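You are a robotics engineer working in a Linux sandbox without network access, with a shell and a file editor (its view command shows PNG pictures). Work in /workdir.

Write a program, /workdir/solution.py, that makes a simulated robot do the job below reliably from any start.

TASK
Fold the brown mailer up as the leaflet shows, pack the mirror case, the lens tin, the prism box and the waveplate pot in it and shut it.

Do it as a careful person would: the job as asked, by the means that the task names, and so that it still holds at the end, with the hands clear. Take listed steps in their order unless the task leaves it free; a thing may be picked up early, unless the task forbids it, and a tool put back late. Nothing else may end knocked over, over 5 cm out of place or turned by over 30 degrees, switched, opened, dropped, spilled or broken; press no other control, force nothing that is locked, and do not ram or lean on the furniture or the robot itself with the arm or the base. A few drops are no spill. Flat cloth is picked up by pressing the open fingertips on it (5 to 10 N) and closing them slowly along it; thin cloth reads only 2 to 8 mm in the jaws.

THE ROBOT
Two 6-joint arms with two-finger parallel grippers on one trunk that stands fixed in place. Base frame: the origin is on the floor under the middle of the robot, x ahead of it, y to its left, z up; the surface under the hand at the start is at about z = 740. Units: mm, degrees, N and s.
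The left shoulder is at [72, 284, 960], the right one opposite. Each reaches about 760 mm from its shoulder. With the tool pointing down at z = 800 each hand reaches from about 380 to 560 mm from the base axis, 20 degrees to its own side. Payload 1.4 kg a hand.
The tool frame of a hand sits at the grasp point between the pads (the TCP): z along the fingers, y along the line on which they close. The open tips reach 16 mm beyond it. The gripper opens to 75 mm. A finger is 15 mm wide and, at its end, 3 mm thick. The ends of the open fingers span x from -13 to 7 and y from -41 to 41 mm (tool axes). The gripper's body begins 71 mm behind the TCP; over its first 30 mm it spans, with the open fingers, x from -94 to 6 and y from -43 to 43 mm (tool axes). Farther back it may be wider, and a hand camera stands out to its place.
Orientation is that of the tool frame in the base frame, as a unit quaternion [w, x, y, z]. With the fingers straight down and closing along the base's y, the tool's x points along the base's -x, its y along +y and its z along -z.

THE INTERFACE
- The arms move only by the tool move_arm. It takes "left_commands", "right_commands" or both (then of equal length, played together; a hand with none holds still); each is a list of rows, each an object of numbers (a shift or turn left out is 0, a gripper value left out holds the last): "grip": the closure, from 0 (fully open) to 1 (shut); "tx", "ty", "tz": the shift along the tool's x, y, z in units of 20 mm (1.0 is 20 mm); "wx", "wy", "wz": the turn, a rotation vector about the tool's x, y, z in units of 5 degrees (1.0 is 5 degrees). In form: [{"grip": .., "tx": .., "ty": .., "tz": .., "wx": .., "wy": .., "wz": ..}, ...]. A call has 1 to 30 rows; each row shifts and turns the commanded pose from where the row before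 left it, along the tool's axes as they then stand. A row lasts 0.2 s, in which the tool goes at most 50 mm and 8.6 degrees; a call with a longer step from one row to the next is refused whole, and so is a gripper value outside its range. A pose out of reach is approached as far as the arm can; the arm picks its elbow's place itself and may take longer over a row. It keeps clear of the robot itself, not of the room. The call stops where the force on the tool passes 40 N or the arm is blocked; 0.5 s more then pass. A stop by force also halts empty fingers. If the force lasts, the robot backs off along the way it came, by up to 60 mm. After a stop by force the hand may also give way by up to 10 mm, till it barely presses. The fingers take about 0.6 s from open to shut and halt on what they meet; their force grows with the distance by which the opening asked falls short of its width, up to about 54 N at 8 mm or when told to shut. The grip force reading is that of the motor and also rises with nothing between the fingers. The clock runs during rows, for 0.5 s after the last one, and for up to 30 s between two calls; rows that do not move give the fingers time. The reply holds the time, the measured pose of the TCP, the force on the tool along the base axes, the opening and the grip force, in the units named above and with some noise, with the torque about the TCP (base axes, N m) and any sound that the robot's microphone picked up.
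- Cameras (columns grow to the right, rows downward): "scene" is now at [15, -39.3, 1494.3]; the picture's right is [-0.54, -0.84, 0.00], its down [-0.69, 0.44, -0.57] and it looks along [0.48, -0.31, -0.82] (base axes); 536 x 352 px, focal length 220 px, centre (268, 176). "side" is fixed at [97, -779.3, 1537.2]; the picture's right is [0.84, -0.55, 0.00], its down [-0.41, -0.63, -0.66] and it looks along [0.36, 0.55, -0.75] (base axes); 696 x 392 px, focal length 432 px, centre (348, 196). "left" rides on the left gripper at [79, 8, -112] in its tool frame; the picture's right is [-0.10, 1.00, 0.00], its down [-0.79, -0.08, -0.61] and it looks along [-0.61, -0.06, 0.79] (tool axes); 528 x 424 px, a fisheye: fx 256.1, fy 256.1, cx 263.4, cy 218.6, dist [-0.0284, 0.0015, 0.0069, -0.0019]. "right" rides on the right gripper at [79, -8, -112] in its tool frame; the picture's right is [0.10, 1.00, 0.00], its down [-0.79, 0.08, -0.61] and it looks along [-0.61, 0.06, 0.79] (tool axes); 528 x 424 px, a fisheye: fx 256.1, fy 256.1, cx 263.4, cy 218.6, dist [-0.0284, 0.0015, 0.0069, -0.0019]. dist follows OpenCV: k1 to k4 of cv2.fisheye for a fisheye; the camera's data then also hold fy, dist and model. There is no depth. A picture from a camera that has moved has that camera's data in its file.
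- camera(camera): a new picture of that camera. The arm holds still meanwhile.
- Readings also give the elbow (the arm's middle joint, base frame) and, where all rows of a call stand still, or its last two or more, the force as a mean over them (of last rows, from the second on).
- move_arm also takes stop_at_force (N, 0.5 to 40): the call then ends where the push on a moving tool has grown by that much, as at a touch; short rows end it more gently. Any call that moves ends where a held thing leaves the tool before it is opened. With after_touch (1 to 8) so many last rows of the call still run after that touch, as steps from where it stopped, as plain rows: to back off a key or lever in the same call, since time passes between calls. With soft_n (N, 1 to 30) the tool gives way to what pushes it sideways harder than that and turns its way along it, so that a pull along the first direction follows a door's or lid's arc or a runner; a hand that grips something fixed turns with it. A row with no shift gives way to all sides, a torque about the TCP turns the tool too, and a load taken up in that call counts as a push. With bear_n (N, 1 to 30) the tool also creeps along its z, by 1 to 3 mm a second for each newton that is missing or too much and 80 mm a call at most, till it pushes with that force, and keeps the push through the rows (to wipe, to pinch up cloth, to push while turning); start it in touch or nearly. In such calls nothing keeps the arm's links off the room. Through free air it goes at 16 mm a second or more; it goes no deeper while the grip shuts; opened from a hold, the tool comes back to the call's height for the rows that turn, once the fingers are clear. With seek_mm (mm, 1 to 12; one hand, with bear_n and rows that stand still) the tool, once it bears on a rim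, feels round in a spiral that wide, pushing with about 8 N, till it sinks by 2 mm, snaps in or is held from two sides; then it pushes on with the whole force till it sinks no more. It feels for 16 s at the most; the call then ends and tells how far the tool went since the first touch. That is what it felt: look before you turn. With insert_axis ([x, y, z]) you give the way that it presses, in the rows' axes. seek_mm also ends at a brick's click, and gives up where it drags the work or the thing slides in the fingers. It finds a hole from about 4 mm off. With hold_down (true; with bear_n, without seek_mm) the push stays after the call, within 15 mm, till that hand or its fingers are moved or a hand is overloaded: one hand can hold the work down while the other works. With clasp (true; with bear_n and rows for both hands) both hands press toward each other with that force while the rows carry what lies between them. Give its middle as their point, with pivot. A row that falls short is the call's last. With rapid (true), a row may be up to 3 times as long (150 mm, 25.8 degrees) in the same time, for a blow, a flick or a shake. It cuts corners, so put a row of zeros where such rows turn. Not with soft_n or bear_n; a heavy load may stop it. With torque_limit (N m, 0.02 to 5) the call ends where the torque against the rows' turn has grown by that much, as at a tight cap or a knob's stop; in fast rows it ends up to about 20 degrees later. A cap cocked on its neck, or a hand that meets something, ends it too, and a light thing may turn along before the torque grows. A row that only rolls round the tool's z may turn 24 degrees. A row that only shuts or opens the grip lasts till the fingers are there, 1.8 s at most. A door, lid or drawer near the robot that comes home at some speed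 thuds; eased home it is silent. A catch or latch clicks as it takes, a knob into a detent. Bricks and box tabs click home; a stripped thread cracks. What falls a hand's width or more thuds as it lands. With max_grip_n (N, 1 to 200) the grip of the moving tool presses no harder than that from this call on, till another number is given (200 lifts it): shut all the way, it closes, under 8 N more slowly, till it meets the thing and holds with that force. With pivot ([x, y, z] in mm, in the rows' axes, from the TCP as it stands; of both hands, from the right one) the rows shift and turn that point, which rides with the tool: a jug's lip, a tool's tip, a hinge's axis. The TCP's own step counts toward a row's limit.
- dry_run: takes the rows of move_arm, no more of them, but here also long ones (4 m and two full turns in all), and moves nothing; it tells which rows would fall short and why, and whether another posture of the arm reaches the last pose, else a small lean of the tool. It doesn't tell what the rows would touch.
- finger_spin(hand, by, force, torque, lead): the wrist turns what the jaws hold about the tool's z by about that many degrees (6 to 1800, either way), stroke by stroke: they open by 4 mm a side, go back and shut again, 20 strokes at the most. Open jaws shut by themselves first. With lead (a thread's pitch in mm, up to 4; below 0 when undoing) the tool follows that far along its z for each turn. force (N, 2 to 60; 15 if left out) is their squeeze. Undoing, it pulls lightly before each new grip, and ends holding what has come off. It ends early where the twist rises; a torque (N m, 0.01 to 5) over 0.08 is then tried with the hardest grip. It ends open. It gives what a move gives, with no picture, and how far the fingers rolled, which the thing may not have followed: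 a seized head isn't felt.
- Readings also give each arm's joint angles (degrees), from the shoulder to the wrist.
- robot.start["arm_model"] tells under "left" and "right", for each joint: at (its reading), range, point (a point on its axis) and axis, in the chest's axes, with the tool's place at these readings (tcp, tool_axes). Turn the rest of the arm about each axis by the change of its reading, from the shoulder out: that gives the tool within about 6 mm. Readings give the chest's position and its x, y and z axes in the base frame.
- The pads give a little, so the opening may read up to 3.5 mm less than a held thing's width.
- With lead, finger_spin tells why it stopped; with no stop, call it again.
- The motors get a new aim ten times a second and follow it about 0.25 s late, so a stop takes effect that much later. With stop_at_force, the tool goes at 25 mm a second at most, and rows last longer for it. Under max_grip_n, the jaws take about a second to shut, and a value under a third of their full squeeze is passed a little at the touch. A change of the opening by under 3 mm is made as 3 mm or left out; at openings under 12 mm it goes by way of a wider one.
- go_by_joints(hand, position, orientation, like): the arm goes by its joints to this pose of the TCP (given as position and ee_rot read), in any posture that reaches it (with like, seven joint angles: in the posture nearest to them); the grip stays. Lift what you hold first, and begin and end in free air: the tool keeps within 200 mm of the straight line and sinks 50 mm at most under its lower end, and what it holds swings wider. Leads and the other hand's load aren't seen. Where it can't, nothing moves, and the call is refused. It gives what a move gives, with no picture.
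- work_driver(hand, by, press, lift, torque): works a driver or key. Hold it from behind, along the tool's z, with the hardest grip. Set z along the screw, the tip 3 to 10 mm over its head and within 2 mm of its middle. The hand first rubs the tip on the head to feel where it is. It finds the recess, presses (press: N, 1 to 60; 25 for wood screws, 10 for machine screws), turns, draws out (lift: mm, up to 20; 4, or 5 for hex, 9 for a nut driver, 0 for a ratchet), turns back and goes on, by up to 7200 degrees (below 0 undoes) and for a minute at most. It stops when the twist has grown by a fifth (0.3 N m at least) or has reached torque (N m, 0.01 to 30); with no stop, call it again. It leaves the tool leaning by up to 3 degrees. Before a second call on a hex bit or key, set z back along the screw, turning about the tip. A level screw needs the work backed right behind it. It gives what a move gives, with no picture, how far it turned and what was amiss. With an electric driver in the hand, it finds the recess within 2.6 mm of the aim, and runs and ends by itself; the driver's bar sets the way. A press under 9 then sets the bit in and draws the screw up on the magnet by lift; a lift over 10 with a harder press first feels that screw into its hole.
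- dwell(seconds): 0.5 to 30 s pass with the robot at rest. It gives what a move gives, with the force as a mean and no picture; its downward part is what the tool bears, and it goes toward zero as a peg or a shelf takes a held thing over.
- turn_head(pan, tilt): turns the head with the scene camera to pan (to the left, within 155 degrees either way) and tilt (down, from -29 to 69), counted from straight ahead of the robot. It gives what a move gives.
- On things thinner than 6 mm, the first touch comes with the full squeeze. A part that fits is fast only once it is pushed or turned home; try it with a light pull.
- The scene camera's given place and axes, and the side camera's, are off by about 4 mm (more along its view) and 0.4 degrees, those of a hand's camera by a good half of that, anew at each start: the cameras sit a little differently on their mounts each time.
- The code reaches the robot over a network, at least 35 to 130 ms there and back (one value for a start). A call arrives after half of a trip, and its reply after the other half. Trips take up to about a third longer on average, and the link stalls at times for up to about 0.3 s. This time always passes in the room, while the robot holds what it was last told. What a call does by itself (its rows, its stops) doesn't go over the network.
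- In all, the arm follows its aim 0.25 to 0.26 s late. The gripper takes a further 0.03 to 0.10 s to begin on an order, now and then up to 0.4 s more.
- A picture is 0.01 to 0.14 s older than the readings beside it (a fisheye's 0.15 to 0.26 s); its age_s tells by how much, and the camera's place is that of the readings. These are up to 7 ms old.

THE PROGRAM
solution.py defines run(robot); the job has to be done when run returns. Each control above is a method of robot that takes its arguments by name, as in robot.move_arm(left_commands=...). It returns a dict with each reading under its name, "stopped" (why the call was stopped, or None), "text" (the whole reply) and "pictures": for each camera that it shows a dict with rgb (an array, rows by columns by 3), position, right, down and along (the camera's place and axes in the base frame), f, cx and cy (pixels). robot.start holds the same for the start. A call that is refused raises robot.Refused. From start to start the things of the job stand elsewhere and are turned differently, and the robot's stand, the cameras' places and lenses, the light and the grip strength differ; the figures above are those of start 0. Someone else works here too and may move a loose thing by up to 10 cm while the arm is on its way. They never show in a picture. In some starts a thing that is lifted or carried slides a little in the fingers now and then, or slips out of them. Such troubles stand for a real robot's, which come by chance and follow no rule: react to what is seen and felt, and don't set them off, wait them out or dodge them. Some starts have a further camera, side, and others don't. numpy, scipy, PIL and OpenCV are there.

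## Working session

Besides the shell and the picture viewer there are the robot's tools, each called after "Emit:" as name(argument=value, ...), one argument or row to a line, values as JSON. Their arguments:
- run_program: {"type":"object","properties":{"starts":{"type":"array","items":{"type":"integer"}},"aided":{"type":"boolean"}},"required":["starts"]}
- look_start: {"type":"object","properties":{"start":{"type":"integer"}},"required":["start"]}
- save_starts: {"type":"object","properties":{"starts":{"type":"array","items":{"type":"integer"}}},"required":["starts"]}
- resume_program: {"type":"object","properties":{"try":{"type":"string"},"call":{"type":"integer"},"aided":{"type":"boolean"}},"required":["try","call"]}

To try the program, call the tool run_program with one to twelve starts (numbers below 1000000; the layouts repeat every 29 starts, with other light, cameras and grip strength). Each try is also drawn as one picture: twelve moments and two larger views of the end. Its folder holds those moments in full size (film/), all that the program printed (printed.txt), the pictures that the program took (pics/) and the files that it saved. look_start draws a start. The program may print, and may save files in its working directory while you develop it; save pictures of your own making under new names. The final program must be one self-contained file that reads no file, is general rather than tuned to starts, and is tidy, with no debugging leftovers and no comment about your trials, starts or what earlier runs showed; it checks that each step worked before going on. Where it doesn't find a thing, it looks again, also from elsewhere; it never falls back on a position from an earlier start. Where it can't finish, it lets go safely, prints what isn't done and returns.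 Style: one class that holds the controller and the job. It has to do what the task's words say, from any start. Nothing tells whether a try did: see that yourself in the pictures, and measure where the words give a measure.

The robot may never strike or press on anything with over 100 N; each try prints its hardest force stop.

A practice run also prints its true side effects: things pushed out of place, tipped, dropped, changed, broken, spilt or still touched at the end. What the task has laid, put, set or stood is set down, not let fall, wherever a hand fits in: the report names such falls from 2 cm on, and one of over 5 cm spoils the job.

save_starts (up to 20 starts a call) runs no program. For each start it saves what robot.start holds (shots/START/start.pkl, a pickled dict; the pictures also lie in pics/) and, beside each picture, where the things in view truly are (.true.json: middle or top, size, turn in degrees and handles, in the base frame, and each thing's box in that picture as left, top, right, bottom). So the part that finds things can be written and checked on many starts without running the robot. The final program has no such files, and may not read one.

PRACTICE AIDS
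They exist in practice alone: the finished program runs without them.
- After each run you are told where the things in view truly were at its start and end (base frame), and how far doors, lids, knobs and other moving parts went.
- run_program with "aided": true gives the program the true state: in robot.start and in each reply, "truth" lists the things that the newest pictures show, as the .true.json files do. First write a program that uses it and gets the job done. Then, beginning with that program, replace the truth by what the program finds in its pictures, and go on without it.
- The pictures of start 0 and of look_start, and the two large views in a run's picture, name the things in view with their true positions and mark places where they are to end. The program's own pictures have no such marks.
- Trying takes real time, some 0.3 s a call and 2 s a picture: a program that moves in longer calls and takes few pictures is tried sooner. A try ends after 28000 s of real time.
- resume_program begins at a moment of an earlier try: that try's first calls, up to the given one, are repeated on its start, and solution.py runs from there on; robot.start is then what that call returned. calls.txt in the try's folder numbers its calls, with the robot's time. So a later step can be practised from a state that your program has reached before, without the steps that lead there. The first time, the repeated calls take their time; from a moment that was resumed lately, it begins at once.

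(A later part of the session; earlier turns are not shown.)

```bash
cd /workdir; cat src/a_head.py
```

```text
"""Folds a roll-end mailer from its flat blank, packs four things in it and shuts it.

Units are mm, degrees and N. The mailer frame has its origin on the table under the middle
of the mailer's floor, +Y toward the lid, +X to the right of that and +Z up.
"""
import re
from contextlib import suppress
from itertools import product
from types import SimpleNamespace

import cv2
import numpy as np
from scipy.ndimage import gaussian_filter1d
from scipy.optimize import least_squares
from scipy.spatial.transform import Rotation

HANDS = ('left', 'right')
SIDE = {'left': -1, 'right': 1}
OTHER = {'left': 'right', 'right': 'left'}
TRIES = 4                 # how often a step is tried
TABLE = 740.0
CARD = 3.0
TIP = 16.0
WORLD = np.eye(4)
# Boxes round the robot's trunk and the feet of its arms, and the trunk's top edge.
TRUNK = np.array([[(-200, -425, 0), (157, 425, 855)], [(0, 240, 0), (120, 360, 965)], [(0, -360, 0), (120, -240, 965)]])
TRUNK_EDGE = np.array([165, 0, 895])
MAP_LOW, MAP_SIZE, MAP_STEP = np.array([100., -800.]), (800, 1600), 4.     # the map of the table

JOINTS = [0, 1, 3, 4, 5, 6]                                  # the readings that are real joints
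PLAY = np.array([.18, .6, .35, .38, .3, .33])                # how far friction leaves each joint behind
STIFFNESS = np.array([72., 72., 72., 9., 9., 9.]) * 1000     # N mm per radian
FLEX = .11                                                   # what the links add to the motors' give
# Errors of an arm's readings: joint zeros, tilt of its foot, sag of two joints, seat of its camera, shift of its foot.
ERROR_MEAN = np.r_[0, -.2, .5, 0, 0, 0, 0, -.3, .1, .62, np.zeros(9)]
ERROR_SPREAD = np.r_[.6, .7, .6, 4.5, 3, 3.5, .5, .5, .08, .1, 2.5, 2.5, 3., .3, .3, .3, 30, 30, 30]
AHEAD = np.array([0., 5, 98, 77, 90, 0])                     # the posture in which the tool's place reads true

# The mailer's panels: the panel each hangs on, a point of the crease, the crease's axis and the corners.
PANELS = {
    'floor': (None, None, None, [(-108.2, -66.4), (108.2, -66.4), (108.2, 66.4), (-108.2, 66.4)]),
    'front wall': ('floor', (0, -66.4), (-1, 0), [(-104.8, -129), (104.8, -129), (104.8, -66.4), (-104.8, -66.4)]),
    'back wall': ('floor', (0, 66.4), (1, 0), [(-104.8, 66.4), (104.8, 66.4), (104.8, 129), (-104.8, 129)]),
    'lid': ('back wall', (0, 129), (1, 0), [(-96.6, 129), (96.6, 129), (96.6, 258.6), (-96.6, 258.6)]),
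    'tuck flap': ('lid', (0, 258.6), (1, 0), [(-92.3, 258.6), (92.3, 258.6), (91.8, 302), (87, 311), (77, 315.6),
                                              (-77, 315.6), (-87, 311), (-91.8, 302)]),
}
SIDE_PANELS = {
    'front ear': ('front wall', [(104.8, -69.5), (104.8, -127.2), (142, -124.8), (167, -111.3), (167, -69.5)]),
    'back ear': ('back wall', [(104.8, 69.5), (104.8, 127.2), (142, 124.8), (167, 111.3), (167, 69.5)]),
    'outer wall': ('floor', [(108.2, -68), (108.2, 68), (171.2, 68), (171.2, -68)]),
    'wall top': ('outer wall', [(171.2, -63.6), (171.2, 63.6), (178, 63.6), (178, -63.6)]),
    'inner wall': ('wall top', [(178, -63.4), (178, 63.4), (238.8, 60.7), (238.8, -60.7)]),
    'wing': ('lid', [(96.6, 131), (96.6, 252.5), (150.7, 233.5), (150.7, 186.7), (134.8, 158.5), (117, 139.3)]),
}
PANELS.update({f'{hand} {name}': (parent if parent in PANELS else f'{hand} {parent}', (side * corners[0][0], 0),
                                  (0, -side), np.multiply(corners, (side, 1)))
               for hand, side in SIDE.items() for name, (parent, corners) in SIDE_PANELS.items()})
MIDDLE = (0, 60, 0)       # the middle of the flat blank
# The lies [x, y, yaw] at which the mailer is worked on: sideways, by the hand at its front, and with the lid away.
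SIDEWAYS = {'right': np.array([395., -40., -12.]), 'left': np.array([395., 40., 192.])}
UPRIGHT = np.array([380., 0., -90.])
# Views of the flat blank for the left hand: x, y, z, heading, lean ahead and lean outward.
FIRST_VIEWS = [(310, 150, 884, 0, 10, 0), (330, 100, 834, -75, 0, 0), (310, 120, 810, -20, -15, 0),
               (400, 120, 840, -30, 0, 25)]
SECOND_VIEWS = [(330, 60, 830, -75, 0, 0), (370, 170, 820, -15, -5, 40), (400, 20, 860, -90, 0, 25),
                (300, 40, 830, 0, -15, 0)]

# The things: length, width, whether round, colour against the table's, and the size of the white label.
THINGS = {
    'mirror case': (52, 52, False, (.3, .55, 1.1), (41, 41)),
    'lens tin': (48, 48, True, (1.05, 1.05, 1.15), (33, 33)),
    'prism box': (58, 40, False, (1.05, .3, .25), (48, 31)),
    'waveplate pot': (42, 42, True, (1.45, 1.45, 1.45), (28, 28)),
}
HEIGHT = 18.
BROWN = (1.2, .85, .55)   # the card's colour against the table's
SHADE = 9.                # what changes more slowly than over this length is taken for shade
PITCHES = (15, 25, 0, 35, 45, -15, -28, -36)    # how a hand may lean to shift a thing, the best first
# Where each thing is lowered into the mailer (X, Y), to which Y it is then eased, and the hand's pitch.
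SLOTS = {
    'mirror case': (29, 27, 37, 35),
    'lens tin': (-31, 29, 39, 35),
    'prism box': (-33, -23, -17, 19),
    'waveplate pot': (31, -24, -22, 19),
}

# Views of the table for the left hand, when a thing is missing: x, y, z and heading.
SEARCH_VIEWS = [(310, 130, 900, 60), (310, 400, 900, -80), (420, 420, 900, 20), (450, 200, 900, 0)]

# Cut edges of the right half of the flat blank, anticlockwise.
OUTLINE = [
    [(11, -129), (104, -129)],
    [(106, -127.2), (142, -124.8), (167, -111.3), (167, -73)],
    [(180, -63.4), (238.8, -60.7), (238.8, -48)],
    [(238.8, -22), (238.8, 22)],
    [(238.8, 48), (238.8, 60.7), (180, 63.4)],
    [(167, 73), (167, 111.3), (142, 124.8), (115, 126.7)],
    [(117, 139.3), (134.8, 158.5), (150.7, 186.7), (150.7, 233.5), (98, 252)],
    [(92.3, 262), (91.8, 300)],
    [(77, 315.6), (0, 315.6)],
]


def pose(place=(0, 0, 0), axes=np.eye(3)):
    matrix = np.eye(4)
    matrix[:3, :3], matrix[:3, 3] = axes, place
    return matrix


def turn(x=0., y=0., z=0.):
    """The rotation matrix of a rotation vector in degrees."""
    return cv2.Rodrigues(np.radians(np.array([x, y, z], float)))[0]


def turn_of(axes):
    """The rotation vector, in degrees, of a rotation matrix."""
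    return np.degrees(Rotation.from_matrix(axes[:3, :3]).as_rotvec())


def shift(values):
    """The pose of three shifts and a rotation vector."""
    return pose(values[:3], turn(*values[3:]))


def flat(x, y, yaw):
    """The frame of something that lies on the table."""
    return pose((x, y, TABLE), turn(z=yaw))


def yaw_of(frame):
    return np.degrees(np.arctan2(frame[1, 0], frame[0, 0]))


def wrap(angle, period=360):
    return (angle + period / 2) % period - period / 2


def inverse(frame):
    return pose(-frame[:3, :3].T @ frame[:3, 3], frame[:3, :3].T)


def apply(frame, points):
    return np.asarray(points, float) @ frame[:3, :3].T + frame[:3, 3]


def unit(vector):
    vector = np.asarray(vector, float)
    return vector / (np.linalg.norm(vector, axis=-1, keepdims=True) + 1e-12)


def polar(angle):
    return np.array([np.cos(np.radians(angle)), np.sin(np.radians(angle))])


def lean(heading, x=0., y=0.):
    """Tool axes: fingers down, the gripper's body toward the heading, then leant toward x and y."""
    return turn(-y, x) @ turn(z=heading) @ np.diag([-1., 1., -1.])


def aim(point, axes, force=(0, 0, 0), width=None, finger=0.):
    """A waypoint: a fingertip at a point, pushing with a force. finger is the tip's y on the tool."""
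    place = np.asarray(point, float) - axes @ (0, finger, TIP)
    return SimpleNamespace(pose=pose(place, axes), force=np.asarray(force, float), width=width)


def blend(first, second, share):
    """The waypoint part of the way from one waypoint to another."""
    a, b = first.pose, second.pose
    axes = a[:3, :3] @ turn(*share * turn_of(inverse(a) @ b))
    tips = apply(a, (0, 0, TIP)) * (1 - share) + apply(b, (0, 0, TIP)) * share
    return aim(tips, axes, first.force * (1 - share) + second.force * share,
               first.width * (1 - share) + second.width * share)


def swept(hinge, axis, angle, radius, behind=0.):
    """A point on a panel that has turned up about a hinge, or behind it, and the panel's normal there.

    axis is the level direction in which the panel points at an angle of zero.
    """
    (cos, sin), axis, up = polar(angle), np.asarray(axis, float), np.array([0, 0, 1.])
    along, normal = cos * axis + sin * up, cos * up - sin * axis
    return hinge + radius * along - behind * normal, normal, along


def camera_pose(picture):
    axes = np.array([picture['right'], picture['down'], picture['along']]).T
    return pose(picture['position'], Rotation.from_matrix(axes).as_matrix())


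def project(picture, camera, points):
    """The pixels of points, which are given in the same frame as the camera's pose."""
    seen = (points - camera[:3, 3]) @ camera[:3, :3]
    if picture.get('model') == 'fisheye':
        radius = np.hypot(seen[..., 0], seen[..., 1]) + 1e-9
        angle = np.arctan2(radius, seen[..., 2])
        bent = angle * np.polyval([*picture['dist'][::-1], 1], angle ** 2)
        scale = np.where(angle < 1.4, bent / radius, 1e3)
    else:
        scale = 1 / np.maximum(seen[..., 2], 1e-3)
    focal = (picture['f'], picture.get('fy', picture['f']))
    return seen[..., :2] * scale[..., None] * focal + (picture['cx'], picture['cy'])


def top_view(picture, camera, low, size, step, level=TABLE):
    """The picture laid onto a level plane, in square pixels from a low corner on: columns along x, rows along y."""
    x, y = np.meshgrid(*[start + step * np.arange(int(length / step)) for start, length in zip(low, size)])
    pixels = np.clip(project(picture, camera, np.stack([x, y, np.full(x.shape, level)], -1)), -9, 9999)
    image = cv2.remap(picture['rgb'].astype(np.float32), pixels.astype(np.float32), None, cv2.INTER_CUBIC)
    return np.maximum(image, 0) + 4


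def cast(camera, points, level=TABLE):
    """Where a camera sees these points against a level plane."""
    eye = camera[:3, 3]
    return eye[:2] + (points[..., :2] - eye[:2]) * (eye[2] - level) / (eye[2] - points[..., 2:])


def fill(image, corners, value=1):
    """Paints the convex hull of corners given in pixels."""
    cv2.fillConvexPoly(image, cv2.convexHull(np.round(np.multiply(corners, 16)).astype(np.int32)), value, shift=4)


def blur(image, sigma):
    return cv2.GaussianBlur(image.astype(np.float32), (0, 0), sigma)


def grow(mask, radius):
    return cv2.distanceTransform((~mask).astype(np.uint8), cv2.DIST_L2, 5) <= radius


def footprint(name, place=(0, 0, 0), margin=0.):
    """Points round a thing that lies at a place [x, y, yaw]."""
    length, width, is_round = THINGS[name][:3]
    if is_round:
        points = (length / 2 + margin) * polar(np.arange(0, 360, 15)).T
    else:
        points = np.array([(1, 1), (-1, 1), (-1, -1), (1, -1)]) * (length / 2 + margin, width / 2 + margin)
    return points @ turn(z=place[2])[:2, :2].T + place[:2]


def thing_template(name, yaw, drift, step, ground):
    """How a thing looks in a top view at the level of its top, as logarithms. Its foot lies off by drift."""
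    colour, label = THINGS[name][3:]
    size = int(80 / step) | 1
    image = np.full((size * 4, size * 4, 3), ground, np.float32)
    top = footprint(name, (0, 0, yaw))
    label = np.array([(1, 1), (-1, 1), (-1, -1), (1, -1)]) * label / 2 @ turn(z=yaw)[:2, :2].T
    for corners, paint in ((np.r_[top, top + drift], np.minimum(colour, 1.15) * .62), (top, colour),
                           (label, [1.45] * 3), (label * .7, [1.15] * 3)):
        fill(image, corners * 4 / step + size * 2 - .5, np.array(paint, float).tolist())
    image = np.log(blur(cv2.resize(image, (size, size), interpolation=cv2.INTER_AREA), 1))
    return image - blur(image, SHADE / step)


def creases(**values):
    """Values by the names of the panels."""
    return {name.replace('_', ' '): value for name, value in values.items()}


def panel_frames(angles):
    """Where each panel of the flat blank has got to, in the mailer frame, with the creases at these angles."""
    frames = {}
    for name, (parent, crease, axis, _) in PANELS.items():
        frames[name] = frames.get(parent, WORLD)
        if angles.get(name):
            axes, point = turn(*np.multiply(axis, angles[name])), np.array([*crease, CARD / 2])
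            frames[name] = frames[parent] @ pose(point - axes @ point, axes)
    return frames


def panel_corners(angles):
    """The corners of both faces of each panel."""
    return [apply(frame, [(x, y, z) for x, y in PANELS[name][3] for z in (0, CARD)])
            for name, frame in panel_frames(angles).items()]


def panel_distances(angles, points):
    """How far points are from the nearest panel."""
    distances = []
    for name, frame in panel_frames(angles).items():
        local, outline = apply(inverse(frame), points), np.array(PANELS[name][3])
        distances.append(np.linalg.norm(local - np.clip(local, (*outline.min(0), 0), (*outline.max(0), CARD)), axis=-1))
    return np.min(distances, 0)


def outline_points(step=4):
    """Points on the top of the flat blank's cut edges, and the edges' outward normals."""
    points, normals = [], []
    for line in OUTLINE:
        for a, b in zip(np.array(line[:-1], float), np.array(line[1:], float)):
            length, along = np.linalg.norm(b - a), unit(b - a)
            for distance in np.linspace(3, length - 3, int((length - 6) / step) + 1):
                points.append([*(a + distance * along), CARD])
                normals.append([along[1], -along[0], 0])
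    return [np.r_[half, np.multiply(half, (-1, 1, 1))] for half in (points, normals)]
```

```bash
cd /workdir; cat src/b_arm.py
```

```text
class MailerPacker:
    """Drives the two arms and does the job. A step that cannot be done raises a RuntimeError."""

    def __init__(self, robot):
        self.robot = robot
        self.now = robot.start
        self.arms = {hand: self.new_arm(hand) for hand in HANDS}
        self.mailer = flat(420, 0, 0)   # the mailer frame in the base frame
        self.angles = {}          # how far the mailer's creases are folded
        self.eye_error = np.zeros(6)   # how the scene camera sits off its given pose
        self.pan = None           # where the head has been turned to
        self.side = 1             # -1 while waypoints are mirrored, for the mailer's other side
        self.views = []           # where the hand cameras stood over the flat blank
        self.lies = []            # the places [x, y, yaw] at which the flat blank has lain
        self.things = {}          # the places [x, y, yaw] of the things that are not packed yet
        self.parked = {}          # where things have been set aside
        self.tabs = dict.fromkeys(HANDS, 0)    # how many tabs of each side have clicked home
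        self.packed = []
        self.table = None         # the bare part of the table's map
        self.clutter = []         # spots that look like card but are not the mailer
        self.first = 'right'      # the hand at the blank's front while it lies sideways
        self.holder = None        # the hand that holds the mailer by its front wall
        self.grip = 0.            # the X at which that hand has the wall
        self.carrying = None      # the hand that carries a thing, the thing, where it lay and the hand's pitch
        for hand in HANDS:
            self.resync(hand)

    # ------------------------------------------------------------------ arms

    def new_arm(self, hand):
        model = self.now['arm_model'][hand]
        chest = pose(self.now['chest position'], np.array(self.now['chest axes']).T)
        axes = unit(np.array(model['axis'])[JOINTS] @ chest[:3, :3].T)
        cross = np.cross(np.eye(3), axes[:, None])
        tool = pose(model['tcp'], Rotation.from_matrix(np.array(model['tool_axes']).T).as_matrix())
        return SimpleNamespace(zero=np.array(model['at'])[JOINTS], limits=np.array(model['range'])[JOINTS],
                               points=apply(chest, np.array(model['point'])[JOINTS]), axes=axes,
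                               cross=cross, tool=chest @ tool, errors=ERROR_MEAN.copy(), width=75.)

    def chain(self, hand, joints):
        """The tool's pose as the robot reads it at these joints, and the joints' points and axes."""
        arm = self.arms[hand]
        angles = np.radians(joints - arm.zero)[:, None, None]
        turns = np.eye(3) + np.sin(angles) * arm.cross + (1 - np.cos(angles)) * (arm.cross @ arm.cross)
        axes, place, points, directions = np.eye(3), np.zeros(3), np.zeros((6, 3)), np.zeros((6, 3))
        for i in range(6):
            points[i], directions[i] = axes @ arm.points[i] + place, axes @ arm.axes[i]
            axes = axes @ turns[i]
            place = points[i] - axes @ arm.points[i]
        return pose(place, axes) @ arm.tool, points, directions

    def true_chain(self, hand, joints, errors=None):
        """The same for the true tool, which the errors of the readings put elsewhere."""
        arm = self.arms[hand]
        errors = arm.errors if errors is None else errors
        tool, points, directions = self.chain(hand, joints + errors[:6])
        lever = apply(tool, (-30, 0, -150)) - points[2:4]
        weight = .015 * (lever[:, 1] * directions[2:4, 0] - lever[:, 0] * directions[2:4, 1])
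        sag = np.r_[0, 0, -errors[8:10] * weight, 0, 0]
        tool, points, directions = self.chain(hand, joints + errors[:6] + sag)
        tilt = turn(*errors[6:8])
        foot = pose(arm.points[0] - tilt @ arm.points[0] + errors[16:], tilt)
        return foot @ tool, apply(foot, points), directions @ tilt.T

    def safe_range(self, hand):
        """The lowest and highest readings of the joints that keep off their stops, which misread joints meet early."""
        arm = self.arms[hand]
        low, high = arm.limits.T + np.maximum(7 - np.outer((1, -1), arm.errors[:6]), 1.5) * ((1,), (-1,))
        low[2] = 30
        return low, high

    def solve(self, hand, target, joints, chain=None):
        """The joints nearest to a pose of the tool, and by how much the fingertips miss it."""
        low, high = self.arms[hand].limits.T if chain else self.safe_range(hand)
        chain = chain or self.true_chain
        for _ in range(30):
            tool, points, directions = chain(hand, joints)
            tip = apply(tool, (0, 0, TIP))
            miss = np.r_[apply(target, (0, 0, TIP)) - tip, turn_of(target[:3, :3] @ tool[:3, :3].T) / 2]
            slopes = np.r_[np.radians(np.cross(directions, tip - points).T), directions.T / 2]
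            free = np.ones(6)
            for _ in range(2):
                usable = slopes * free
                step = np.linalg.solve(usable.T @ usable + .002 * np.eye(6), usable.T @ miss)
                free *= ~((joints <= low) & (step < 0) | (joints >= high) & (step > 0))
            if np.abs(step).max() < .01:
                break
            joints = np.clip(joints + step * min(1, 15 / np.abs(step).max()), low, high)
        return joints, np.linalg.norm(miss)

    def posture(self, hand, target):
        """Solves for a pose of the tool from the arm's usual posture, wherever the arm is now."""
        away = apply(target, (-44, 0, -190))[:2] - self.arms[hand].points[0][:2]
        bearing = np.degrees(np.arctan2(away[1], away[0]))
        pitch = np.degrees(np.arctan2(target[:2, 2] @ unit(away), -target[2, 2]))
        rest = turn(z=-bearing) @ turn(*pitch * polar(bearing + 90)) @ target[:3, :3]
        roll = np.clip(np.degrees(np.arctan2(rest[1, 0], -rest[0, 0])), -115, 115)
        return self.solve(hand, target, np.array([SIDE[hand] * bearing, 25, 95, 55, 90, SIDE[hand] * roll]))

    def read_tool(self, hand):
        w, x, y, z = self.now[hand + '_ee_rot']
        return pose(self.now[hand + '_position'], Rotation.from_quat([x, y, z, w]).as_matrix())

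    def read_joints(self, hand):
        joints = np.array(self.now[hand + '_joint angles'])[JOINTS]
        return self.solve(hand, self.read_tool(hand), joints, self.chain)[0]

    def tool(self, hand):
        """The true pose of the tool in the base frame."""
        joints = self.read_joints(hand)
        strain = self.solve(hand, self.arms[hand].command, joints, self.chain)[0] - joints
        return self.true_chain(hand, joints - FLEX * strain)[0]

    def aimed(self, hand):
        """The pose of the tool at its last waypoint, in the base frame."""
        return self.true_chain(hand, self.arms[hand].joints)[0]

    def tip(self, hand):
        """The point between the fingertips in the mailer frame."""
        return apply(inverse(self.work()) @ self.tool(hand), (0, 0, TIP))

    def miss(self, hand):
        """How far the fingertips are from their last waypoint, in the mailer frame."""
        return self.tip(hand) - apply(inverse(self.work()) @ self.aimed(hand), (0, 0, TIP))

    def work(self):
        """The mailer frame, mirrored to the side that is being worked on."""
        return self.mailer @ np.diag([self.side, 1., 1., 1.])

    def resync(self, hand):
        """Takes where the arm has got to as its command, as the robot does after a stop."""
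        arm = self.arms[hand]
        arm.command, arm.joints = self.read_tool(hand), self.read_joints(hand)
        arm.force, arm.slack = np.zeros(3), np.zeros(6)

    def call(self, name, **arguments):
        try:
            reply = getattr(self.robot, name)(**arguments)
        except self.robot.Refused as refusal:
            raise RuntimeError(f'{name} was refused: {refusal}') from refusal
        if 'left_position' in reply:
            self.now = reply
        sounds = ' '.join(re.findall(r'heard: (.*)', reply['text']))
        self.tabs['right' if self.side > 0 else 'left'] += sounds.count('click')
        return reply

    def in_base(self, point, frame=None):
        """A waypoint of a frame, by default the mailer's, in the base frame."""
        frame = self.work() if frame is None else frame
        mirror = np.diag([1., np.sign(np.linalg.det(frame)), 1., 1.])
        return SimpleNamespace(pose=frame @ point.pose @ mirror, force=frame[:3, :3] @ point.force, width=point.width)

    def move(self, paths, frame=None, mm=35., degrees=6., still=0):
        """Takes hands through their waypoints together, in straight lines, by so many mm and degrees a row at most.

        Waypoints are in the mailer frame unless another is given.
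        """
        count = max(map(len, paths.values()))
        routes = {}
        for hand, path in paths.items():
            arm = self.arms[hand]
            routes[hand] = route = [SimpleNamespace(pose=self.aimed(hand), force=arm.force, width=arm.width)]
            for point in path + path[-1:] * (count - len(path)):
                route.append(self.in_base(point, frame))
                route[-1].width = route[-2].width if point.width is None else point.width
        steps = {hand: [(self.arms[hand].joints,)] for hand in paths}
        for leg in range(count):
            legs = {hand: route[leg:leg + 2] for hand, route in routes.items()}
            size = max(max(np.linalg.norm(b.pose[:3, 3] - a.pose[:3, 3]) / mm, np.linalg.norm(b.force - a.force) / 3,
                           np.linalg.norm(turn_of(inverse(a.pose) @ b.pose)) / degrees) for a, b in legs.values())
            for hand, (a, b) in legs.items():
                for share in np.linspace(0, 1, int(size - 1e-3) + 2)[1:]:
                    step = blend(a, b, share)
                    joints, miss = self.solve(hand, step.pose, steps[hand][-1][0])
                    if miss > 6:
                        raise RuntimeError(f'the {hand} hand cannot reach {step.pose[:3, 3].round()}')
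                    steps[hand].append((joints, step.force, step.width))
        self.send({hand: [self.command(hand, *step) for step in route[1:] + route[-1:] * still]
                   for hand, route in steps.items()})
        for hand in set(HANDS) - set(paths):
            if self.arms[hand].force[2] < -12 and np.linalg.norm(self.miss(hand)) > 28:
                raise RuntimeError(f'the {hand} hand has lost its hold')

    def spheres(self, hand, joints):
        """Spheres [x, y, z, radius] that together hold an arm at these joints."""
        tool, points, directions = self.true_chain(hand, joints)
        half = self.arms[hand].width / 2
        housing = points[4] + 64 * directions[4] * np.sign(directions[4] @ (points[4] - points[5]))
        palm, camera, bracket, *fingers = apply(tool, [
            (-44, 0, -95), (84, 0, -116), (0, 0, -120),
            (-30, -half - 10, -60), (-30, half + 10, -60), (0, -half, 8), (0, half, 8)])
        links = [(points[1], 42, points[2], 42), (points[2], 42, points[3], 42), (points[3], 42, housing, 40),
                 (points[4], 40, points[5], 42), (points[5], 42, palm, 52), (camera, 22, bracket, 12),
                 (fingers[0], 36, fingers[2], 10), (fingers[1], 36, fingers[3], 10)]
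        return np.concatenate([np.linspace((*a, first), (*b, second), 7) for a, first, b, second in links])

    def trunk_gap(self, hand, joints):
        """How far a hand's camera and palm keep from the trunk, as the robot itself reckons it."""
        points = apply(self.chain(hand, joints)[0], [(81, 0, -116), (-44, 0, -46)])
        return min((np.linalg.norm(points - np.clip(points, *box), axis=1) - (31, 89)).min() for box in TRUNK)

    def clearance(self, hand, postures, obstacle):
        """How far an arm keeps from the mailer, the things, the trunk and some spheres, in each of these postures."""
        spheres = np.array([self.spheres(hand, joints) for joints in postures])
        points = spheres[..., :3]
        apart = (np.linalg.norm(points[:, :, None] - obstacle[:, :3], axis=-1) - obstacle[:, 3]).min(-1)
        card = panel_distances(self.angles, apply(inverse(self.mailer), points))
        gaps = (np.min([apart, card, points[..., 2] - TABLE - HEIGHT], 0) - spheres[..., 3]).min(1)
        return np.minimum(gaps, [self.trunk_gap(hand, joints) + 15 for joints in postures])

    def swing(self, goals, frame=None, still=0):
        """Takes hands by their joints to a waypoint each, and lifts the arms on the way as far as they need it.

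        Jaws that are to shut do so at the start, and jaws that are to open do so at the end.
        """
        routes, widths = {}, {}
        for hand, goal in goals.items():
            arm, goal = self.arms[hand], self.in_base(goal, frame)
            start, (end, miss) = arm.joints, self.posture(hand, goal.pose)
            if miss > 6:
                raise RuntimeError(f'the {hand} hand cannot reach {goal.pose[:3, 3].round()}')
            widths[hand] = arm.width if goal.width is None else goal.width
            arm.width = min(arm.width, widths[hand])
            other = self.spheres(OTHER[hand], self.arms[OTHER[hand]].joints)
            wanted, risk = np.clip(self.clearance(hand, [start, end], other).min() - 3, 4, 25), np.inf
            for lifts in sorted(product(range(0, 37, 12), repeat=2), key=sum):
                corners = [start, *(np.array([start, end]) - np.outer(lifts, np.eye(6)[1])), end]
                route = np.concatenate([np.linspace(a, b, int(np.ceil(np.abs(b - a).max() / 5)) + 1)[1:]
                                        for a, b in zip(corners, corners[1:])] + [[end]])
                gaps = self.clearance(hand, route, other)
                if gaps.min() >= wanted or np.exp(-gaps / 5).sum() < risk:
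                    routes[hand], risk = route, np.exp(-gaps / 5).sum()
                if gaps.min() >= wanted:
                    break
            self.remark(risk > .5, f'swing {hand} risk {risk:.1f} ends {self.clearance(hand, [start, end], other).round()}')
        rows = max(map(len, routes.values())) + still
        self.send({hand: [self.command(hand, joints, np.zeros(3), self.arms[hand].width) for joints in route[:-1]]
                   + [self.command(hand, route[-1], np.zeros(3), widths[hand]) for _ in range(rows - len(route) + 1)]
                   for hand, route in routes.items()})

    def command(self, hand, joints, force, width):
        """The pose to ask for, so that the soft arm reaches these joints and pushes with this force."""
        arm = self.arms[hand]
        before = arm.command
        tool, points, directions = self.chain(hand, joints)
        torques = (np.cross(apply(tool, (0, 0, TIP)) - points, force) * directions).sum(1)
        arm.slack = np.clip(arm.slack + (joints - arm.joints) / .05, -1, 1)
        asked = joints + arm.slack * PLAY + np.degrees(torques / STIFFNESS)
        arm.command = self.chain(hand, np.clip(asked, *(arm.limits + (.3, -.3)).T))[0]
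        arm.joints, arm.force, arm.width = joints, force, width
        return before, arm.command, width

    def send(self, commands):
        """Plays commands in as many rows and calls as they take.

        Card that springs out of the jaws stops a call as if something were lost, and the rest is sent again.
        """
        commands = {hand: list(route) for hand, route in commands.items()}
        while commands[next(iter(commands))]:
            rows, owners = {hand: [] for hand in commands}, []
            for index, together in enumerate(zip(*commands.values())):
                changes = [inverse(before) @ after for before, after, _ in together]
                parts = int(max(max(np.linalg.norm(change[:3, 3]) / 48, np.linalg.norm(turn_of(change)) / 8.3)
                                for change in changes)) + 1
                if len(owners) + parts > 30:
                    break
                owners += [index] * parts
                for hand, change, (_, _, width) in zip(commands, changes, together):
                    spin = turn_of(change) / parts
                    for part in range(parts):
                        values = np.r_[turn(*-part * spin) @ change[:3, 3] / parts / 20, spin / 5,
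                                       np.clip(1 - width / 75, 0, 1)]
                        rows[hand].append(dict(zip(('tx', 'ty', 'tz', 'wx', 'wy', 'wz', 'grip'), values.tolist())))
            reply = self.call('move_arm', **{hand + '_commands': part for hand, part in rows.items()})
            lost = re.search(r'row (\d+).*left the tool', reply['stopped'] or '')
            if (reply['stopped'] and (self.carrying or not lost)) or any('out of reach' in key for key in reply):
                for hand in HANDS:
                    self.resync(hand)
                raise RuntimeError(reply['stopped'] or 'a pose is out of reach')
            done = owners[min(int(lost[1]), len(owners)) - 1] if lost else owners[-1] + 1
            for hand, route in commands.items():
                del route[:done]
                if lost:
                    route[0] = (self.read_tool(hand), *route[0][1:])
            if lost and len(commands) == 1:
                idle = OTHER[hand]
                self.send({idle: [(self.read_tool(idle), self.arms[idle].command, self.arms[idle].width)]})

    def guide(self, paths, axes, frame=None, **pace):
        """Goes through waypoints one by one, and makes up along these axes for what the soft arms are off at each."""
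        frame = self.work() if frame is None else frame
        offsets = {hand: np.zeros(3) for hand in paths}
        for points in zip(*paths.values()):
            for _ in range(2):
                self.move({hand: [SimpleNamespace(**{**vars(point), 'pose': pose(offsets[hand]) @ point.pose})]
                           for hand, point in zip(paths, points)}, frame, **pace)
                misses = [(apply(point.pose, (0, 0, TIP)) - apply(inverse(frame) @ self.tool(hand), (0, 0, TIP))) * axes
                          for hand, point in zip(paths, points)]
                for hand, miss in zip(paths, misses):
                    offsets[hand] = np.clip(offsets[hand] + .7 * miss, -12, 12)
                if np.abs(misses).max() < 4:
                    break
            self.note('guide %s' % offsets[hand].round(), *paths)

    def reaches(self, hand, waypoint, frame=WORLD):
        """Whether a hand gets to a waypoint with ease, and keeps clear of the robot there."""
        target = frame @ waypoint.pose
        joints, miss = self.posture(hand, target)
        low, high = self.safe_range(hand)
        wrist = apply(target, (-44, 0, -250)) - self.arms[hand].points[0]
        return (miss < .5 and (joints > low + 3).all() and (joints < high - 3).all()
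                and np.hypot(*wrist[:2]) > 190 and self.trunk_gap(hand, joints) > 4)

    def skirt(self, hand, waypoint):
        """Moves a waypoint of the base frame ahead as far as it takes to keep the hand off the trunk."""
        while self.trunk_gap(hand, self.posture(hand, waypoint.pose)[0]) < 8 and waypoint.pose[0, 3] < 380:
            waypoint.pose[0, 3] += 4
        return waypoint

    def facing(self, hand, point):
        """The direction and the distance of a point from an arm's foot."""
        away = (np.asarray(point)[..., :2] - self.arms[hand].points[0][:2]).T
        return np.degrees(np.arctan2(away[1], away[0])).T, np.hypot(*away).T

    def home(self, *hands):
        """Takes hands that are in free air out to their sides, clear of the scene camera's view."""
        self.swing({hand: aim((240, -SIDE[hand] * 470, 970), lean(-SIDE[hand] * 30), width=75)
                    for hand in hands or HANDS}, WORLD)
        self.anchor(*hands or HANDS)

    def anchor(self, *hands):
        """Gives hands in free air their command anew as a pose, since it drifts over many relative steps."""
        for hand in hands:
            arm = self.arms[hand]
            x, y, z, w = Rotation.from_matrix(arm.command[:3, :3]).as_quat().tolist()
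            with suppress(RuntimeError):
                self.call('go_by_joints', hand=hand, position=arm.command[:3, 3].tolist(), orientation=[w, x, y, z],
                          like=self.now[hand + '_joint angles'])

    # ------------------------------------------------------------------ the flat blank

    def look(self, hand):
        """A picture from a hand's camera, with the camera's true pose in the base frame."""
        picture = self.call('camera', camera=hand)['pictures'][hand]
        picture['mount'] = inverse(self.read_tool(hand)) @ camera_pose(picture)
        picture['joints'] = self.read_joints(hand)
        return picture, self.tool(hand) @ picture['mount'] @ shift(self.arms[hand].errors[10:16])

    @staticmethod
    def card_edges(picture, camera, points, normals, reach):
        """Searches across the expected cut edges for the step from brown card to the table."""
        image = cv2.GaussianBlur(picture['rgb'].astype(np.float32), (0, 0), .6)
        pixels = project(picture, camera, points)
        along = unit(project(picture, camera, points + np.cross((0, 0, .5), normals)) - pixels)
        across = along[:, ::-1] * (1, -1)
        across *= np.sign((across * (project(picture, camera, points + normals / 2) - pixels)).sum(1))[:, None]
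        offsets = np.arange(-reach - 6, reach + 6.1, .5)
        line = pixels[:, None] + across[:, None] * offsets[:, None]
        profile = np.mean([cv2.remap(image, (line + side * along[:, None]).astype(np.float32), None,
                                     cv2.INTER_LINEAR) for side in (-1, 0, 1)], 0)
        smooth = gaussian_filter1d(profile, 1.5, axis=1) + 5
        inside, outside = smooth[:, 4:-20], smooth[:, 20:-4]
        warmth = outside[..., 0] / outside[..., 2]
        likely = ((inside[..., 0] / inside[..., 2] > 1.22 * warmth) & (inside[..., 0] > 45)
                  & (outside.mean(-1) > .55 * inside.mean(-1)))
        fall = -gaussian_filter1d(profile, 1.5, axis=1, order=1)[:, 12:-12]
        fall = (fall[..., 0] - .7 * np.median(warmth[likely] if likely.any() else 1) * fall[..., 2]) / inside[..., 0]
        each = np.arange(len(points))
        best = np.clip(np.where(likely, fall, 0).argmax(1), 1, fall.shape[1] - 2)
        before, peak, after = (fall[each, best + i] for i in (-1, 0, 1))
        found = likely[each, best] & (peak > .02) & (peak > before) & (peak > after)
        distance = offsets[12:-12][best] + .25 * (before - after) / np.minimum(before - 2 * peak + after, -1e-9)
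        return found, (pixels + across * distance[:, None])[found], across[found]

    def fit_blank(self, picture, camera, reaches=(25, 18, 10, 6, 4, 3, 3)):
        """Refines a camera's pose in the mailer frame on the flat blank's outline; counts the points that fit."""
        points, normals = outline_points()
        for reach in reaches:
            found, edges, across = self.card_edges(picture, camera, points, normals, reach)
            for _ in range(5):
                misses = [((project(picture, camera @ shift(change), points[found]) - edges) * across).sum(1)
                          for change in np.r_[np.zeros((1, 6)), .01 * np.eye(6)]]
                slopes = (np.array(misses[1:]) - misses[0]) / .01
                weighted = slopes / (1 + (misses[0] / max(.5, reach / 6)) ** 2)
                damping = np.diag([.01] * 3 + [.1] * 3)
                camera = camera @ shift(-np.linalg.solve(weighted @ slopes.T + damping, weighted @ misses[0]))
        return camera, int((np.abs(misses[0]) < .5).sum())

    def fit_arms(self):
        """Finds the arms' errors and the blank's places that explain all views of it. Gives its latest frame."""
        def unpack(values):
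            errors, lies = np.split(values, [2 * len(ERROR_MEAN)])
            return dict(zip(HANDS, errors.reshape(2, -1))), lies.reshape(-1, 3)

        def misses(values):
            errors, lies = unpack(values)
            result = [((lies - self.lies) / (8, 8, .7)).ravel()]
            for hand in HANDS:
                off = self.true_chain(hand, AHEAD, errors[hand])[0] - self.chain(hand, AHEAD)[0]
                result += [(errors[hand] - ERROR_MEAN) / ERROR_SPREAD, off[:3, 3] / 2.5]
            for hand, lie, picture, camera in self.views:
                seen = flat(*lies[lie]) @ camera @ inverse(picture['mount'] @ shift(errors[hand][10:16]))
                change = inverse(seen) @ self.true_chain(hand, picture['joints'], errors[hand])[0]
                result.append(np.r_[change[:3, 3] / .6, turn_of(change) / .12])
            return np.concatenate(result)

        start = np.r_[self.arms['left'].errors, self.arms['right'].errors, np.ravel(self.lies)]
        fit = least_squares(misses, start, loss='soft_l1', f_scale=2.5, max_nfev=25, ftol=1e-4)
        errors, lies = unpack(fit.x)
        for hand in HANDS:
            self.arms[hand].errors = errors[hand]
        return flat(*lies[-1])

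    def view_blank(self, hand):
        """Takes a view of the flat blank with a hand's camera and learns from it."""
        picture, camera = self.look(hand)
        camera, count = self.fit_blank(picture, inverse(self.mailer) @ camera)
        self.remark(count < 90, f'no view {hand}')
        if count >= 90:
            self.views.append((hand, len(self.lies) - 1, picture, camera))
            self.mailer = self.fit_arms()
```

```bash
cd /workdir; cat src/d_see.py; cat dev/fault.py; cat dev/devx.py; cat dev/x1.py; cat res.sh mk.sh
```

```text
    # ------------------------------------------------------------------ the scene camera

    def glance(self, pan=0):
        """A picture from the scene camera, with the camera's true pose."""
        if pan != self.pan:
            self.call('turn_head', pan=pan, tilt=60)
            self.pan = pan
        picture = self.call('camera', camera='scene')['pictures']['scene']
        return picture, camera_pose(picture) @ shift(self.eye_error)

    def hidden(self, camera, low, shape, step):
        """The part of a top view of the table that the robot hides."""
        mask = np.zeros(shape, np.uint8)
        from_head = camera[2, 3] > TABLE + 500
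        mask[:, :max(0, int(((cast(camera, TRUNK_EDGE) if from_head else TRUNK_EDGE)[0] - low[0]) / step))] = 1
        for hand in HANDS if from_head else ():
            for *point, radius in self.spheres(hand, self.read_joints(hand)):
                scale = (camera[2, 3] - TABLE) / (camera[2, 3] - point[2])
                middle = ((cast(camera, np.array(point)) - low) / step).round().astype(int)
                cv2.circle(mask, middle.tolist(), int((radius + 12) * scale / step), 1, -1)
        return mask > 0

    def card_view(self, picture, camera, low, size, step):
        """A top view of how much each spot looks like brown card, and where it shows either card or table.

        Card in shade is less brown, so each spot is compared with the card next to it.
        """
        image = top_view(picture, camera, low, size, step)
        light = image.mean(-1)
        seen = (light > 12) & ~self.hidden(camera, low, light.shape, step)
        warmth = (image[..., 0] - image[..., 2]) / (image[..., 0] + image[..., 2])
        lit = seen & (light > .6 * np.percentile(light[seen], 70))
        rough = warmth - np.percentile(warmth[lit], 30)
        table = lit & ~grow(blur(rough, 4 / step) > .1, 12 / step) & (rough > -.1)
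        local = [blur(values * table, 50 / step) / (blur(table, 50 / step) + 1e-6) for values in (warmth, light)]
        warmth -= local[0]
        usual = np.median(warmth[lit & (warmth > .1)])
        smooth = blur(warmth, 2 / step)
        nearby = cv2.dilate(smooth * seen, np.ones((int(14 / step) | 1,) * 2))
        card = np.clip(warmth / np.clip(nearby, .5 * usual, usual), ~grow(smooth < .35 * usual, 6 / step), 1)
        for x, y, radius in self.clutter + [(*place[:2], 45) for place in self.things.values()]:
            rows, columns = np.ogrid[:len(seen), :len(seen[0])]
            seen &= np.hypot(low[0] + step * columns - x, low[1] + step * rows - y) > radius
        dark = blur(light, 2 / step) < .66 * local[1]
        if all(self.tabs.values()):     # the box's shaded walls are hardly browner than the table at their feet
            card[~dark & (smooth < .55 * usual) & grow(dark & (card > .6), 16 / step)] = 0
        return card, seen & ~grow(dark & ~grow(card > .6, 3 / step), 3 / step)

    @staticmethod
    def silhouette(camera, frame, angles, low, shape, step):
        """The mailer as the camera sees it against the table, in a top view."""
        mask = np.zeros((shape[0] * 3, shape[1] * 3), np.uint8)
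        for corners in panel_corners(angles):
            fill(mask, (cast(camera, apply(frame, corners)) - low) / step * 3 + 1, 255)
        return cv2.resize(mask, shape[::-1], interpolation=cv2.INTER_AREA) / np.float32(255)

    def search_mailer(self, picture, camera, angles, yaws):
        """The mailer's rough frame, anywhere on the table, at one of these yaws."""
        low, step = np.array([-200., -900.]), 6.
        card, seen = self.card_view(picture, camera, low, (1300, 1800), step)
        evidence, middle, best = ((2 * card - 1) * seen).astype(np.float32), apply(self.mailer, MIDDLE)[:2], []
        for yaw in yaws:
            frame = flat(*middle, yaw) @ pose(np.negative(MIDDLE))
            template = self.silhouette(camera, frame, angles, middle - 390, (130, 130), step)
            _, score, _, corner = cv2.minMaxLoc(cv2.matchTemplate(evidence, template, cv2.TM_CCORR))
            best.append((score, *(frame[:2, 3] + low + np.multiply(corner, step) + 390 - middle), yaw))
        return flat(*max(best)[1:])

    def fit_mailer(self, picture, camera, mailer, angles, spreads):
        """Fits the mailer's silhouette from a frame and angles on. spreads names what may change: creases,
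        'place' or the 'camera'. The result tells how much of the outline agrees with the card that is seen.
        """
        step, low = 2., mailer[:2, 3] + 40 * mailer[:2, 1] - 380
        card, seen = self.card_view(picture, camera, low, (760, 760), step)
        surely = np.clip((card - .35) / .55, 0, 1)     # the card casts a warm glow on the table next to it
        measured = [name for name in spreads if name in PANELS]
        spread = np.r_[np.full(3, spreads.get('place', 0.)), spreads.get('camera', 0.) * np.r_[4, 4, 6, .4, .4, .4],
                       [spreads[name] for name in measured], 1]
        nudges = np.r_[1, 1, .4, 1, 1, 3, .08, .08, .3,
                       [.4 if name in ('back wall', 'lid') else 1.5 for name in measured], 0]
        free = np.flatnonzero(spread)

        def state(values):
            changed = {name: angles.get(name, 0) + value for name, value in zip(measured, values[9:])}
            return mailer @ shift([*values[:2], 0, 0, 0, values[2]]), {**angles, **changed}

        def drawn(values):
            frame, folds = state(values)
            return self.silhouette(camera, inverse(camera @ shift(values[3:9]) @ inverse(camera)) @ frame, folds,
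                                   low, card.shape, step)

        def missed(values, sigma):
            model = drawn(values)
            edge = np.hypot(*np.gradient(blur(model, 1), step))
            return model, edge, blur((surely - blur(model, 1) - values[-1] * edge) * seen, sigma)

        def cost(values, miss, limit):
            return limit ** 2 * np.arctan((miss / limit) ** 2).sum() + ((values[free] / spread[free]) ** 2).sum()

        values = np.zeros(len(spread))
        for sigma, limit in [(8, 1), (8, 1), (5, .5), (5, .5), (3, .3), (2, .3), (1.5, .2), (1, .2), (1, .2)]:
            model, edge, miss = missed(values, sigma)
            changes = [(drawn(values + nudges * (np.arange(len(values)) == i)) - model) / nudges[i] for i in free[:-1]]
            slopes = np.array([blur(blur(change, 1) * seen, sigma) for change in changes] + [blur(edge * seen, sigma)])
            slopes, prior = slopes.reshape(len(free), -1), 1 / spread[free] ** 2
            weighted = slopes / (1 + (miss.ravel() / limit) ** 4)
            stride = np.zeros(len(values))
            stride[free] = np.linalg.solve(weighted @ slopes.T + np.diag(prior),
                                           weighted @ miss.ravel() - prior * values[free])
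            values = min((values + share * stride for share in (0, .3, 1, 1.8)),
                         key=lambda tried: cost(tried, missed(tried, sigma)[2], limit))
        model = drawn(values) > .5
        wrong = (model != (card > .5)) & seen
        rim = grow(model, 5) & grow(~model, 5) & seen
        return SimpleNamespace(state=state(values), eye=values[3:9], agrees=1 - wrong[rim].mean(),
                               wrong=wrong.sum() + 6 * ((values[9:-1] / spread[9:-1]) ** 2).sum())

    def locate(self, *outcomes, hand=None, **spreads):
        """Finds the mailer again, with the scene camera or a hand's, and tells whether it lies where it did.

        The outcomes are sets of angles that its creases may have by now. The spreads name the
        creases to be measured, with how many degrees they may be off those.
        """
        spreads = {'place': 10, **creases(**spreads)}
        guesses = [{**self.angles, **outcome} for outcome in outcomes or [{}]]
        for pan in (0, 0, 25, -25):
            picture, camera = self.look(hand) if hand else self.glance(pan)
            fits = [self.fit_mailer(picture, camera, self.mailer, angles, spreads) for angles in guesses]
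            if max(fit.agrees for fit in fits) < .86:
                yaws = yaw_of(self.mailer) + np.arange(-40, 41, 4)
                for angles in guesses:
                    rough = self.search_mailer(picture, camera, angles, yaws)
                    fits.append(self.fit_mailer(picture, camera, rough, angles, spreads))
            fit = min(fits, key=lambda fit: fit.wrong)
            self.report(fits, fit, spreads)
            if fit.agrees > .7:
                change = inverse(self.mailer) @ fit.state[0]
                self.mailer, self.angles = fit.state
                return np.hypot(*change[:2, 3]) < 14 and abs(yaw_of(change)) < 5
        raise RuntimeError('the mailer is not to be seen as it should be')

    def survey(self):
        """Finds the flat blank, and what else on the table looks like card."""
        self.home()
        picture, camera = self.glance()
        self.mailer = self.search_mailer(picture, camera, {}, range(0, 360, 4))
        self.locate(place=20)
        card, seen = self.card_view(picture, camera, MAP_LOW, MAP_SIZE, MAP_STEP)
        blank = grow(self.silhouette(camera, self.mailer, {}, MAP_LOW, card.shape, MAP_STEP) > 0, 12 / MAP_STEP)
        count, patches = cv2.connectedComponents(((card > .5) & seen & ~blank).astype(np.uint8))
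        for patch in range(1, count):
            (x, y), radius = cv2.minEnclosingCircle(np.argwhere(patches == patch)[:, ::-1].astype(np.float32))
            x, y = MAP_LOW + MAP_STEP * np.array([x, y])
            if x > 600 and abs(y) < 450 and radius > 3:
                self.clutter.append((x, y, MAP_STEP * radius + 8))
import random
SIZES={3:26,4:11,5:9,6:19,7:15,8:6,9:14,10:5,11:11,12:19,13:14,14:10,15:12,16:20,17:20,18:20,19:20,20:27}
class Faulty(Dev):
    countdown=None; chance=.45; only=None
    def call(s,name,**kw):
        r=super().call(name,**kw)
        if s.countdown is not None and name=='move_arm':
            s.countdown-=1
            if s.countdown<=0:
                s.countdown=None; f=sys._getframe(1); where=[]
                while f and f.f_code.co_name!='attempt':
                    if f.f_code.co_name not in('send','move','<genexpr>'): where.append(f'{f.f_code.co_name}:{f.f_lineno}')
                    f=f.f_back
                for h in HANDS: s.resync(h)
                raise RuntimeError('INJECTED '+' '.join(where))
        return r
    def attempt(s,purpose,action,check,*a):
        k=[st[0] for st in s.steps()].index(purpose)
        if k not in s.seen and k in SIZES and (s.only is None or k in s.only) and s.rng.random()<s.chance: s.countdown=s.rng.randint(1,SIZES[k])
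        s.seen.add(k)
        def act(*a):
            try: action(*a)
            finally: s.countdown=None
        return super().attempt(purpose,act,check,*a)
import sys
def job(robot):
    global D
    D=s=Faulty(robot); s.seen=set(); s.rng=random.Random(int(robot.start['pictures']['scene']['rgb'].sum())); s.go()

import pickle, os
np.set_printoptions(precision=1, suppress=True, linewidth=200)
SHORT={'front wall':'FW','back wall':'BW','lid':'LID','tuck flap':'TK','left front ear':'LFE','right front ear':'RFE','left back ear':'LBE','right back ear':'RBE','left outer wall':'LO','left wall top':'LT','left inner wall':'LI','right outer wall':'RO','right wall top':'RT','right inner wall':'RI','left lid wing':'LW','right lid wing':'RW'}
def tidy(o): return re.sub(r'\[ +','[',re.sub(r' +',' ',o.replace('. ',' ').replace('.]',']').replace('-0 ','0 ').replace('-0]','0]')))
class Dev(MailerPacker):
    side=1; gauge=np.eye(4)
    def __init__(s, robot, state=None):
        s.log=[]; s.calls=0; s.T={}; s.shown={}; s.lines=[]
        if state:
            s.pan=0; s.holder=None; s.grip=-68; s.first='right'; s.__dict__.update(pickle.load(open(f'/workdir/{state}.pkl','rb'))); s.robot=robot; s.now=robot.start if 'left_position' in robot.start else s.now
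        else: super().__init__(robot)
        for a in s.arms.values(): a.errors=np.r_[a.errors,0,0,0][:19]
        s.lines=[]; s.take(robot.start)
    def say(s,o): s.lines.append(tidy(o))
    def remark(s,c,o):
        if c: s.say('  ! '+o)
    def take(s,r):
        s.T.update({t['name']:t for t in r.get('truth',[])})
    def call(s,name,**kw):
        r=super().call(name,**kw); s.calls+=1; s.take(r)
        for l in r['text'].split('\n'):
            if not l.startswith(('left_','right_','chest','head','clock','taken')) and 'allow a turn' not in l and 'stops so far' not in l and 'hardest press' not in l and l.strip(): s.say(f'   >> {s.calls} {l[:200]}')
        s.log.append(dict(name=name,call=s.calls,reply=r,now={k:v for k,v in s.now.items() if k not in('pictures','truth')},errors={h:a.errors.copy() for h,a in s.arms.items()},mailer=s.mailer.copy(),T=dict(s.T),angles=dict(s.angles),eye=s.eye_error.copy(),things=dict(s.things),clutter=s.clutter))
        return r
    def keep(s,name):
        s.say(f'== state {name} {s.steps()[name][0]} call {s.calls}')
        pickle.dump({k:v for k,v in s.__dict__.items() if k not in ('robot','log')},open(f'{name}.pkl','wb'))
    def go(s,after=None,until=None):
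        for k in range(0 if after is None else int(after)+1,len(s.steps()) if until is None else int(until)+1):
            st=s.steps()[k]
            for n in range(TRIES):
                if s.attempt(*st): break
                s.say(f'RETRY {st[0]} #{s.calls}')
            else: raise RuntimeError('could not '+st[0])
            s.keep(k)
    def save(s): pickle.dump(s.log,open('log.pkl','wb')); open('notes.txt','w').write('\n'.join(s.lines)+'\n')
    def pic(s,c='scene'):
        try: return s.look(c) if c in HANDS else s.call('camera',camera=c)
        except RuntimeError: return None
    def true_lie(s):
        m=s.T['brown mailer']; return [m['centre'][0],m['centre'][1],m['yaw']]
    def sync(s): s.mailer=flat(*s.true_lie())
    def ang(s): return {v:s.T['brown mailer '+k]['now'] for k,v in SHORT.items() if 'brown mailer '+k in s.T}
    def note(s,tag,*hands,frame=None,thing=None):
        o=f'{tag} #{s.calls}'; frame=s.work() if frame is None else frame
        if 'brown mailer' in s.T:
            m=s.T['brown mailer']; D=inverse(s.mailer)@s.gauge@flat(*s.true_lie()); o+=f' d={D[0,3]:.0f},{D[1,3]:.0f},{yaw_of(D):.0f}'+(f' tilt {m["tilt"]}' if m.get('tilt') else '')
            for k,v in s.ang().items():
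                if abs(v-s.shown.get(k,0))>1.5: o+=f' {k}={v:.0f}'; s.shown[k]=v
        if thing and thing[0] in s.T: t=s.T[thing[0]]; o+=f' true-est {apply(s.gauge,t["centre"])[:2]-thing[1][:2]} z{t["centre"][2]:.0f} yaw {t["yaw"]:.0f} tilt {t["tilt"]}'
        for h in hands:
            want=apply(inverse(frame)@s.true_chain(h,s.arms[h].joints)[0],(0,0,TIP)); tip=apply(inverse(frame)@s.tool(h),(0,0,TIP))
            o+=f' | {h[0]} {tip.round(0)} e{(tip-want).round(0)} F{(np.array(s.now[h+"_contact_force"])@frame[:3,:3]).round(0)} w{s.now[h+"_width"]:.1f}'
        s.say(o)
    def report(s,fits,fit,spreads):
        s.log and s.log[-1].setdefault('fits',[]).append((s.mailer.copy(),dict(s.angles),s.eye_error.copy(),spreads,(fit.state[0],dict(fit.state[1]))))
        A=s.ang(); old=s.mailer; s.mailer=fit.state[0]
        s.note(f'  fit {fit.agrees:.2f}'+(' w'+'/'.join(str(int(f.wrong)) for f in fits) if len(fits)>1 else '')+''.join(f" {v}~{fit.state[1].get(k,0):.0f}"+(f"({A[v]:.0f})" if v in A else '') for k,v in ((k.replace('lid wing','wing'),v) for k,v in SHORT.items()) if k in spreads)); s.mailer=old
    def calibrate(s,views):
        super().calibrate(views)
        if 'brown mailer' in s.T: s.gauge=s.mailer@inverse(flat(*s.true_lie()))
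        s.say(f'cal {[a.errors[:6].round(1) for a in s.arms.values()]} eye {s.eye_error} gauge {np.r_[s.mailer[:2,3]-s.true_lie()[:2],yaw_of(s.gauge)] if "brown mailer" in s.T else ""}')
def run(robot):
    global D
    D=None
    try: job(robot); print('DONE',D.calls)
    except Exception as e:
        import traceback; o=f'ABORT #{D.calls} {e!r} '+' '.join(f'{f.name}:{f.lineno}' for f in traceback.extract_tb(e.__traceback__)[2:]); print(o); D.say(o); D.pic('scene'); D.pic('side'); D.note('end')
    finally:
        if D is not None: D.save()
def dev(robot,state=None):
    global D
    D=Dev(robot,state); return D
def job(robot):
    s=dev(robot,'runs/081_start202/11'); s.tabs={'left':2,'right':0}; s.go(11,13)
#!/bin/bash
# ./res.sh RUN STATE [UNTIL] : builds a solution.py that goes on after a kept state
cd /workdir; R=$(ls -d runs/$1*); U=None; [ -n "$3" ] && U="'$3'"
echo "def job(robot): dev(robot,'$R/$2').go('$2',$U)" > dev/res.py; ./mk.sh dev/res.py; echo $R; grep "== state $2 " $R/notes.txt
#!/bin/bash
cd /workdir; cat src/[a-y]_*.py dev/devx.py "$@" > solution.py; python3 -m py_compile solution.py; date
```

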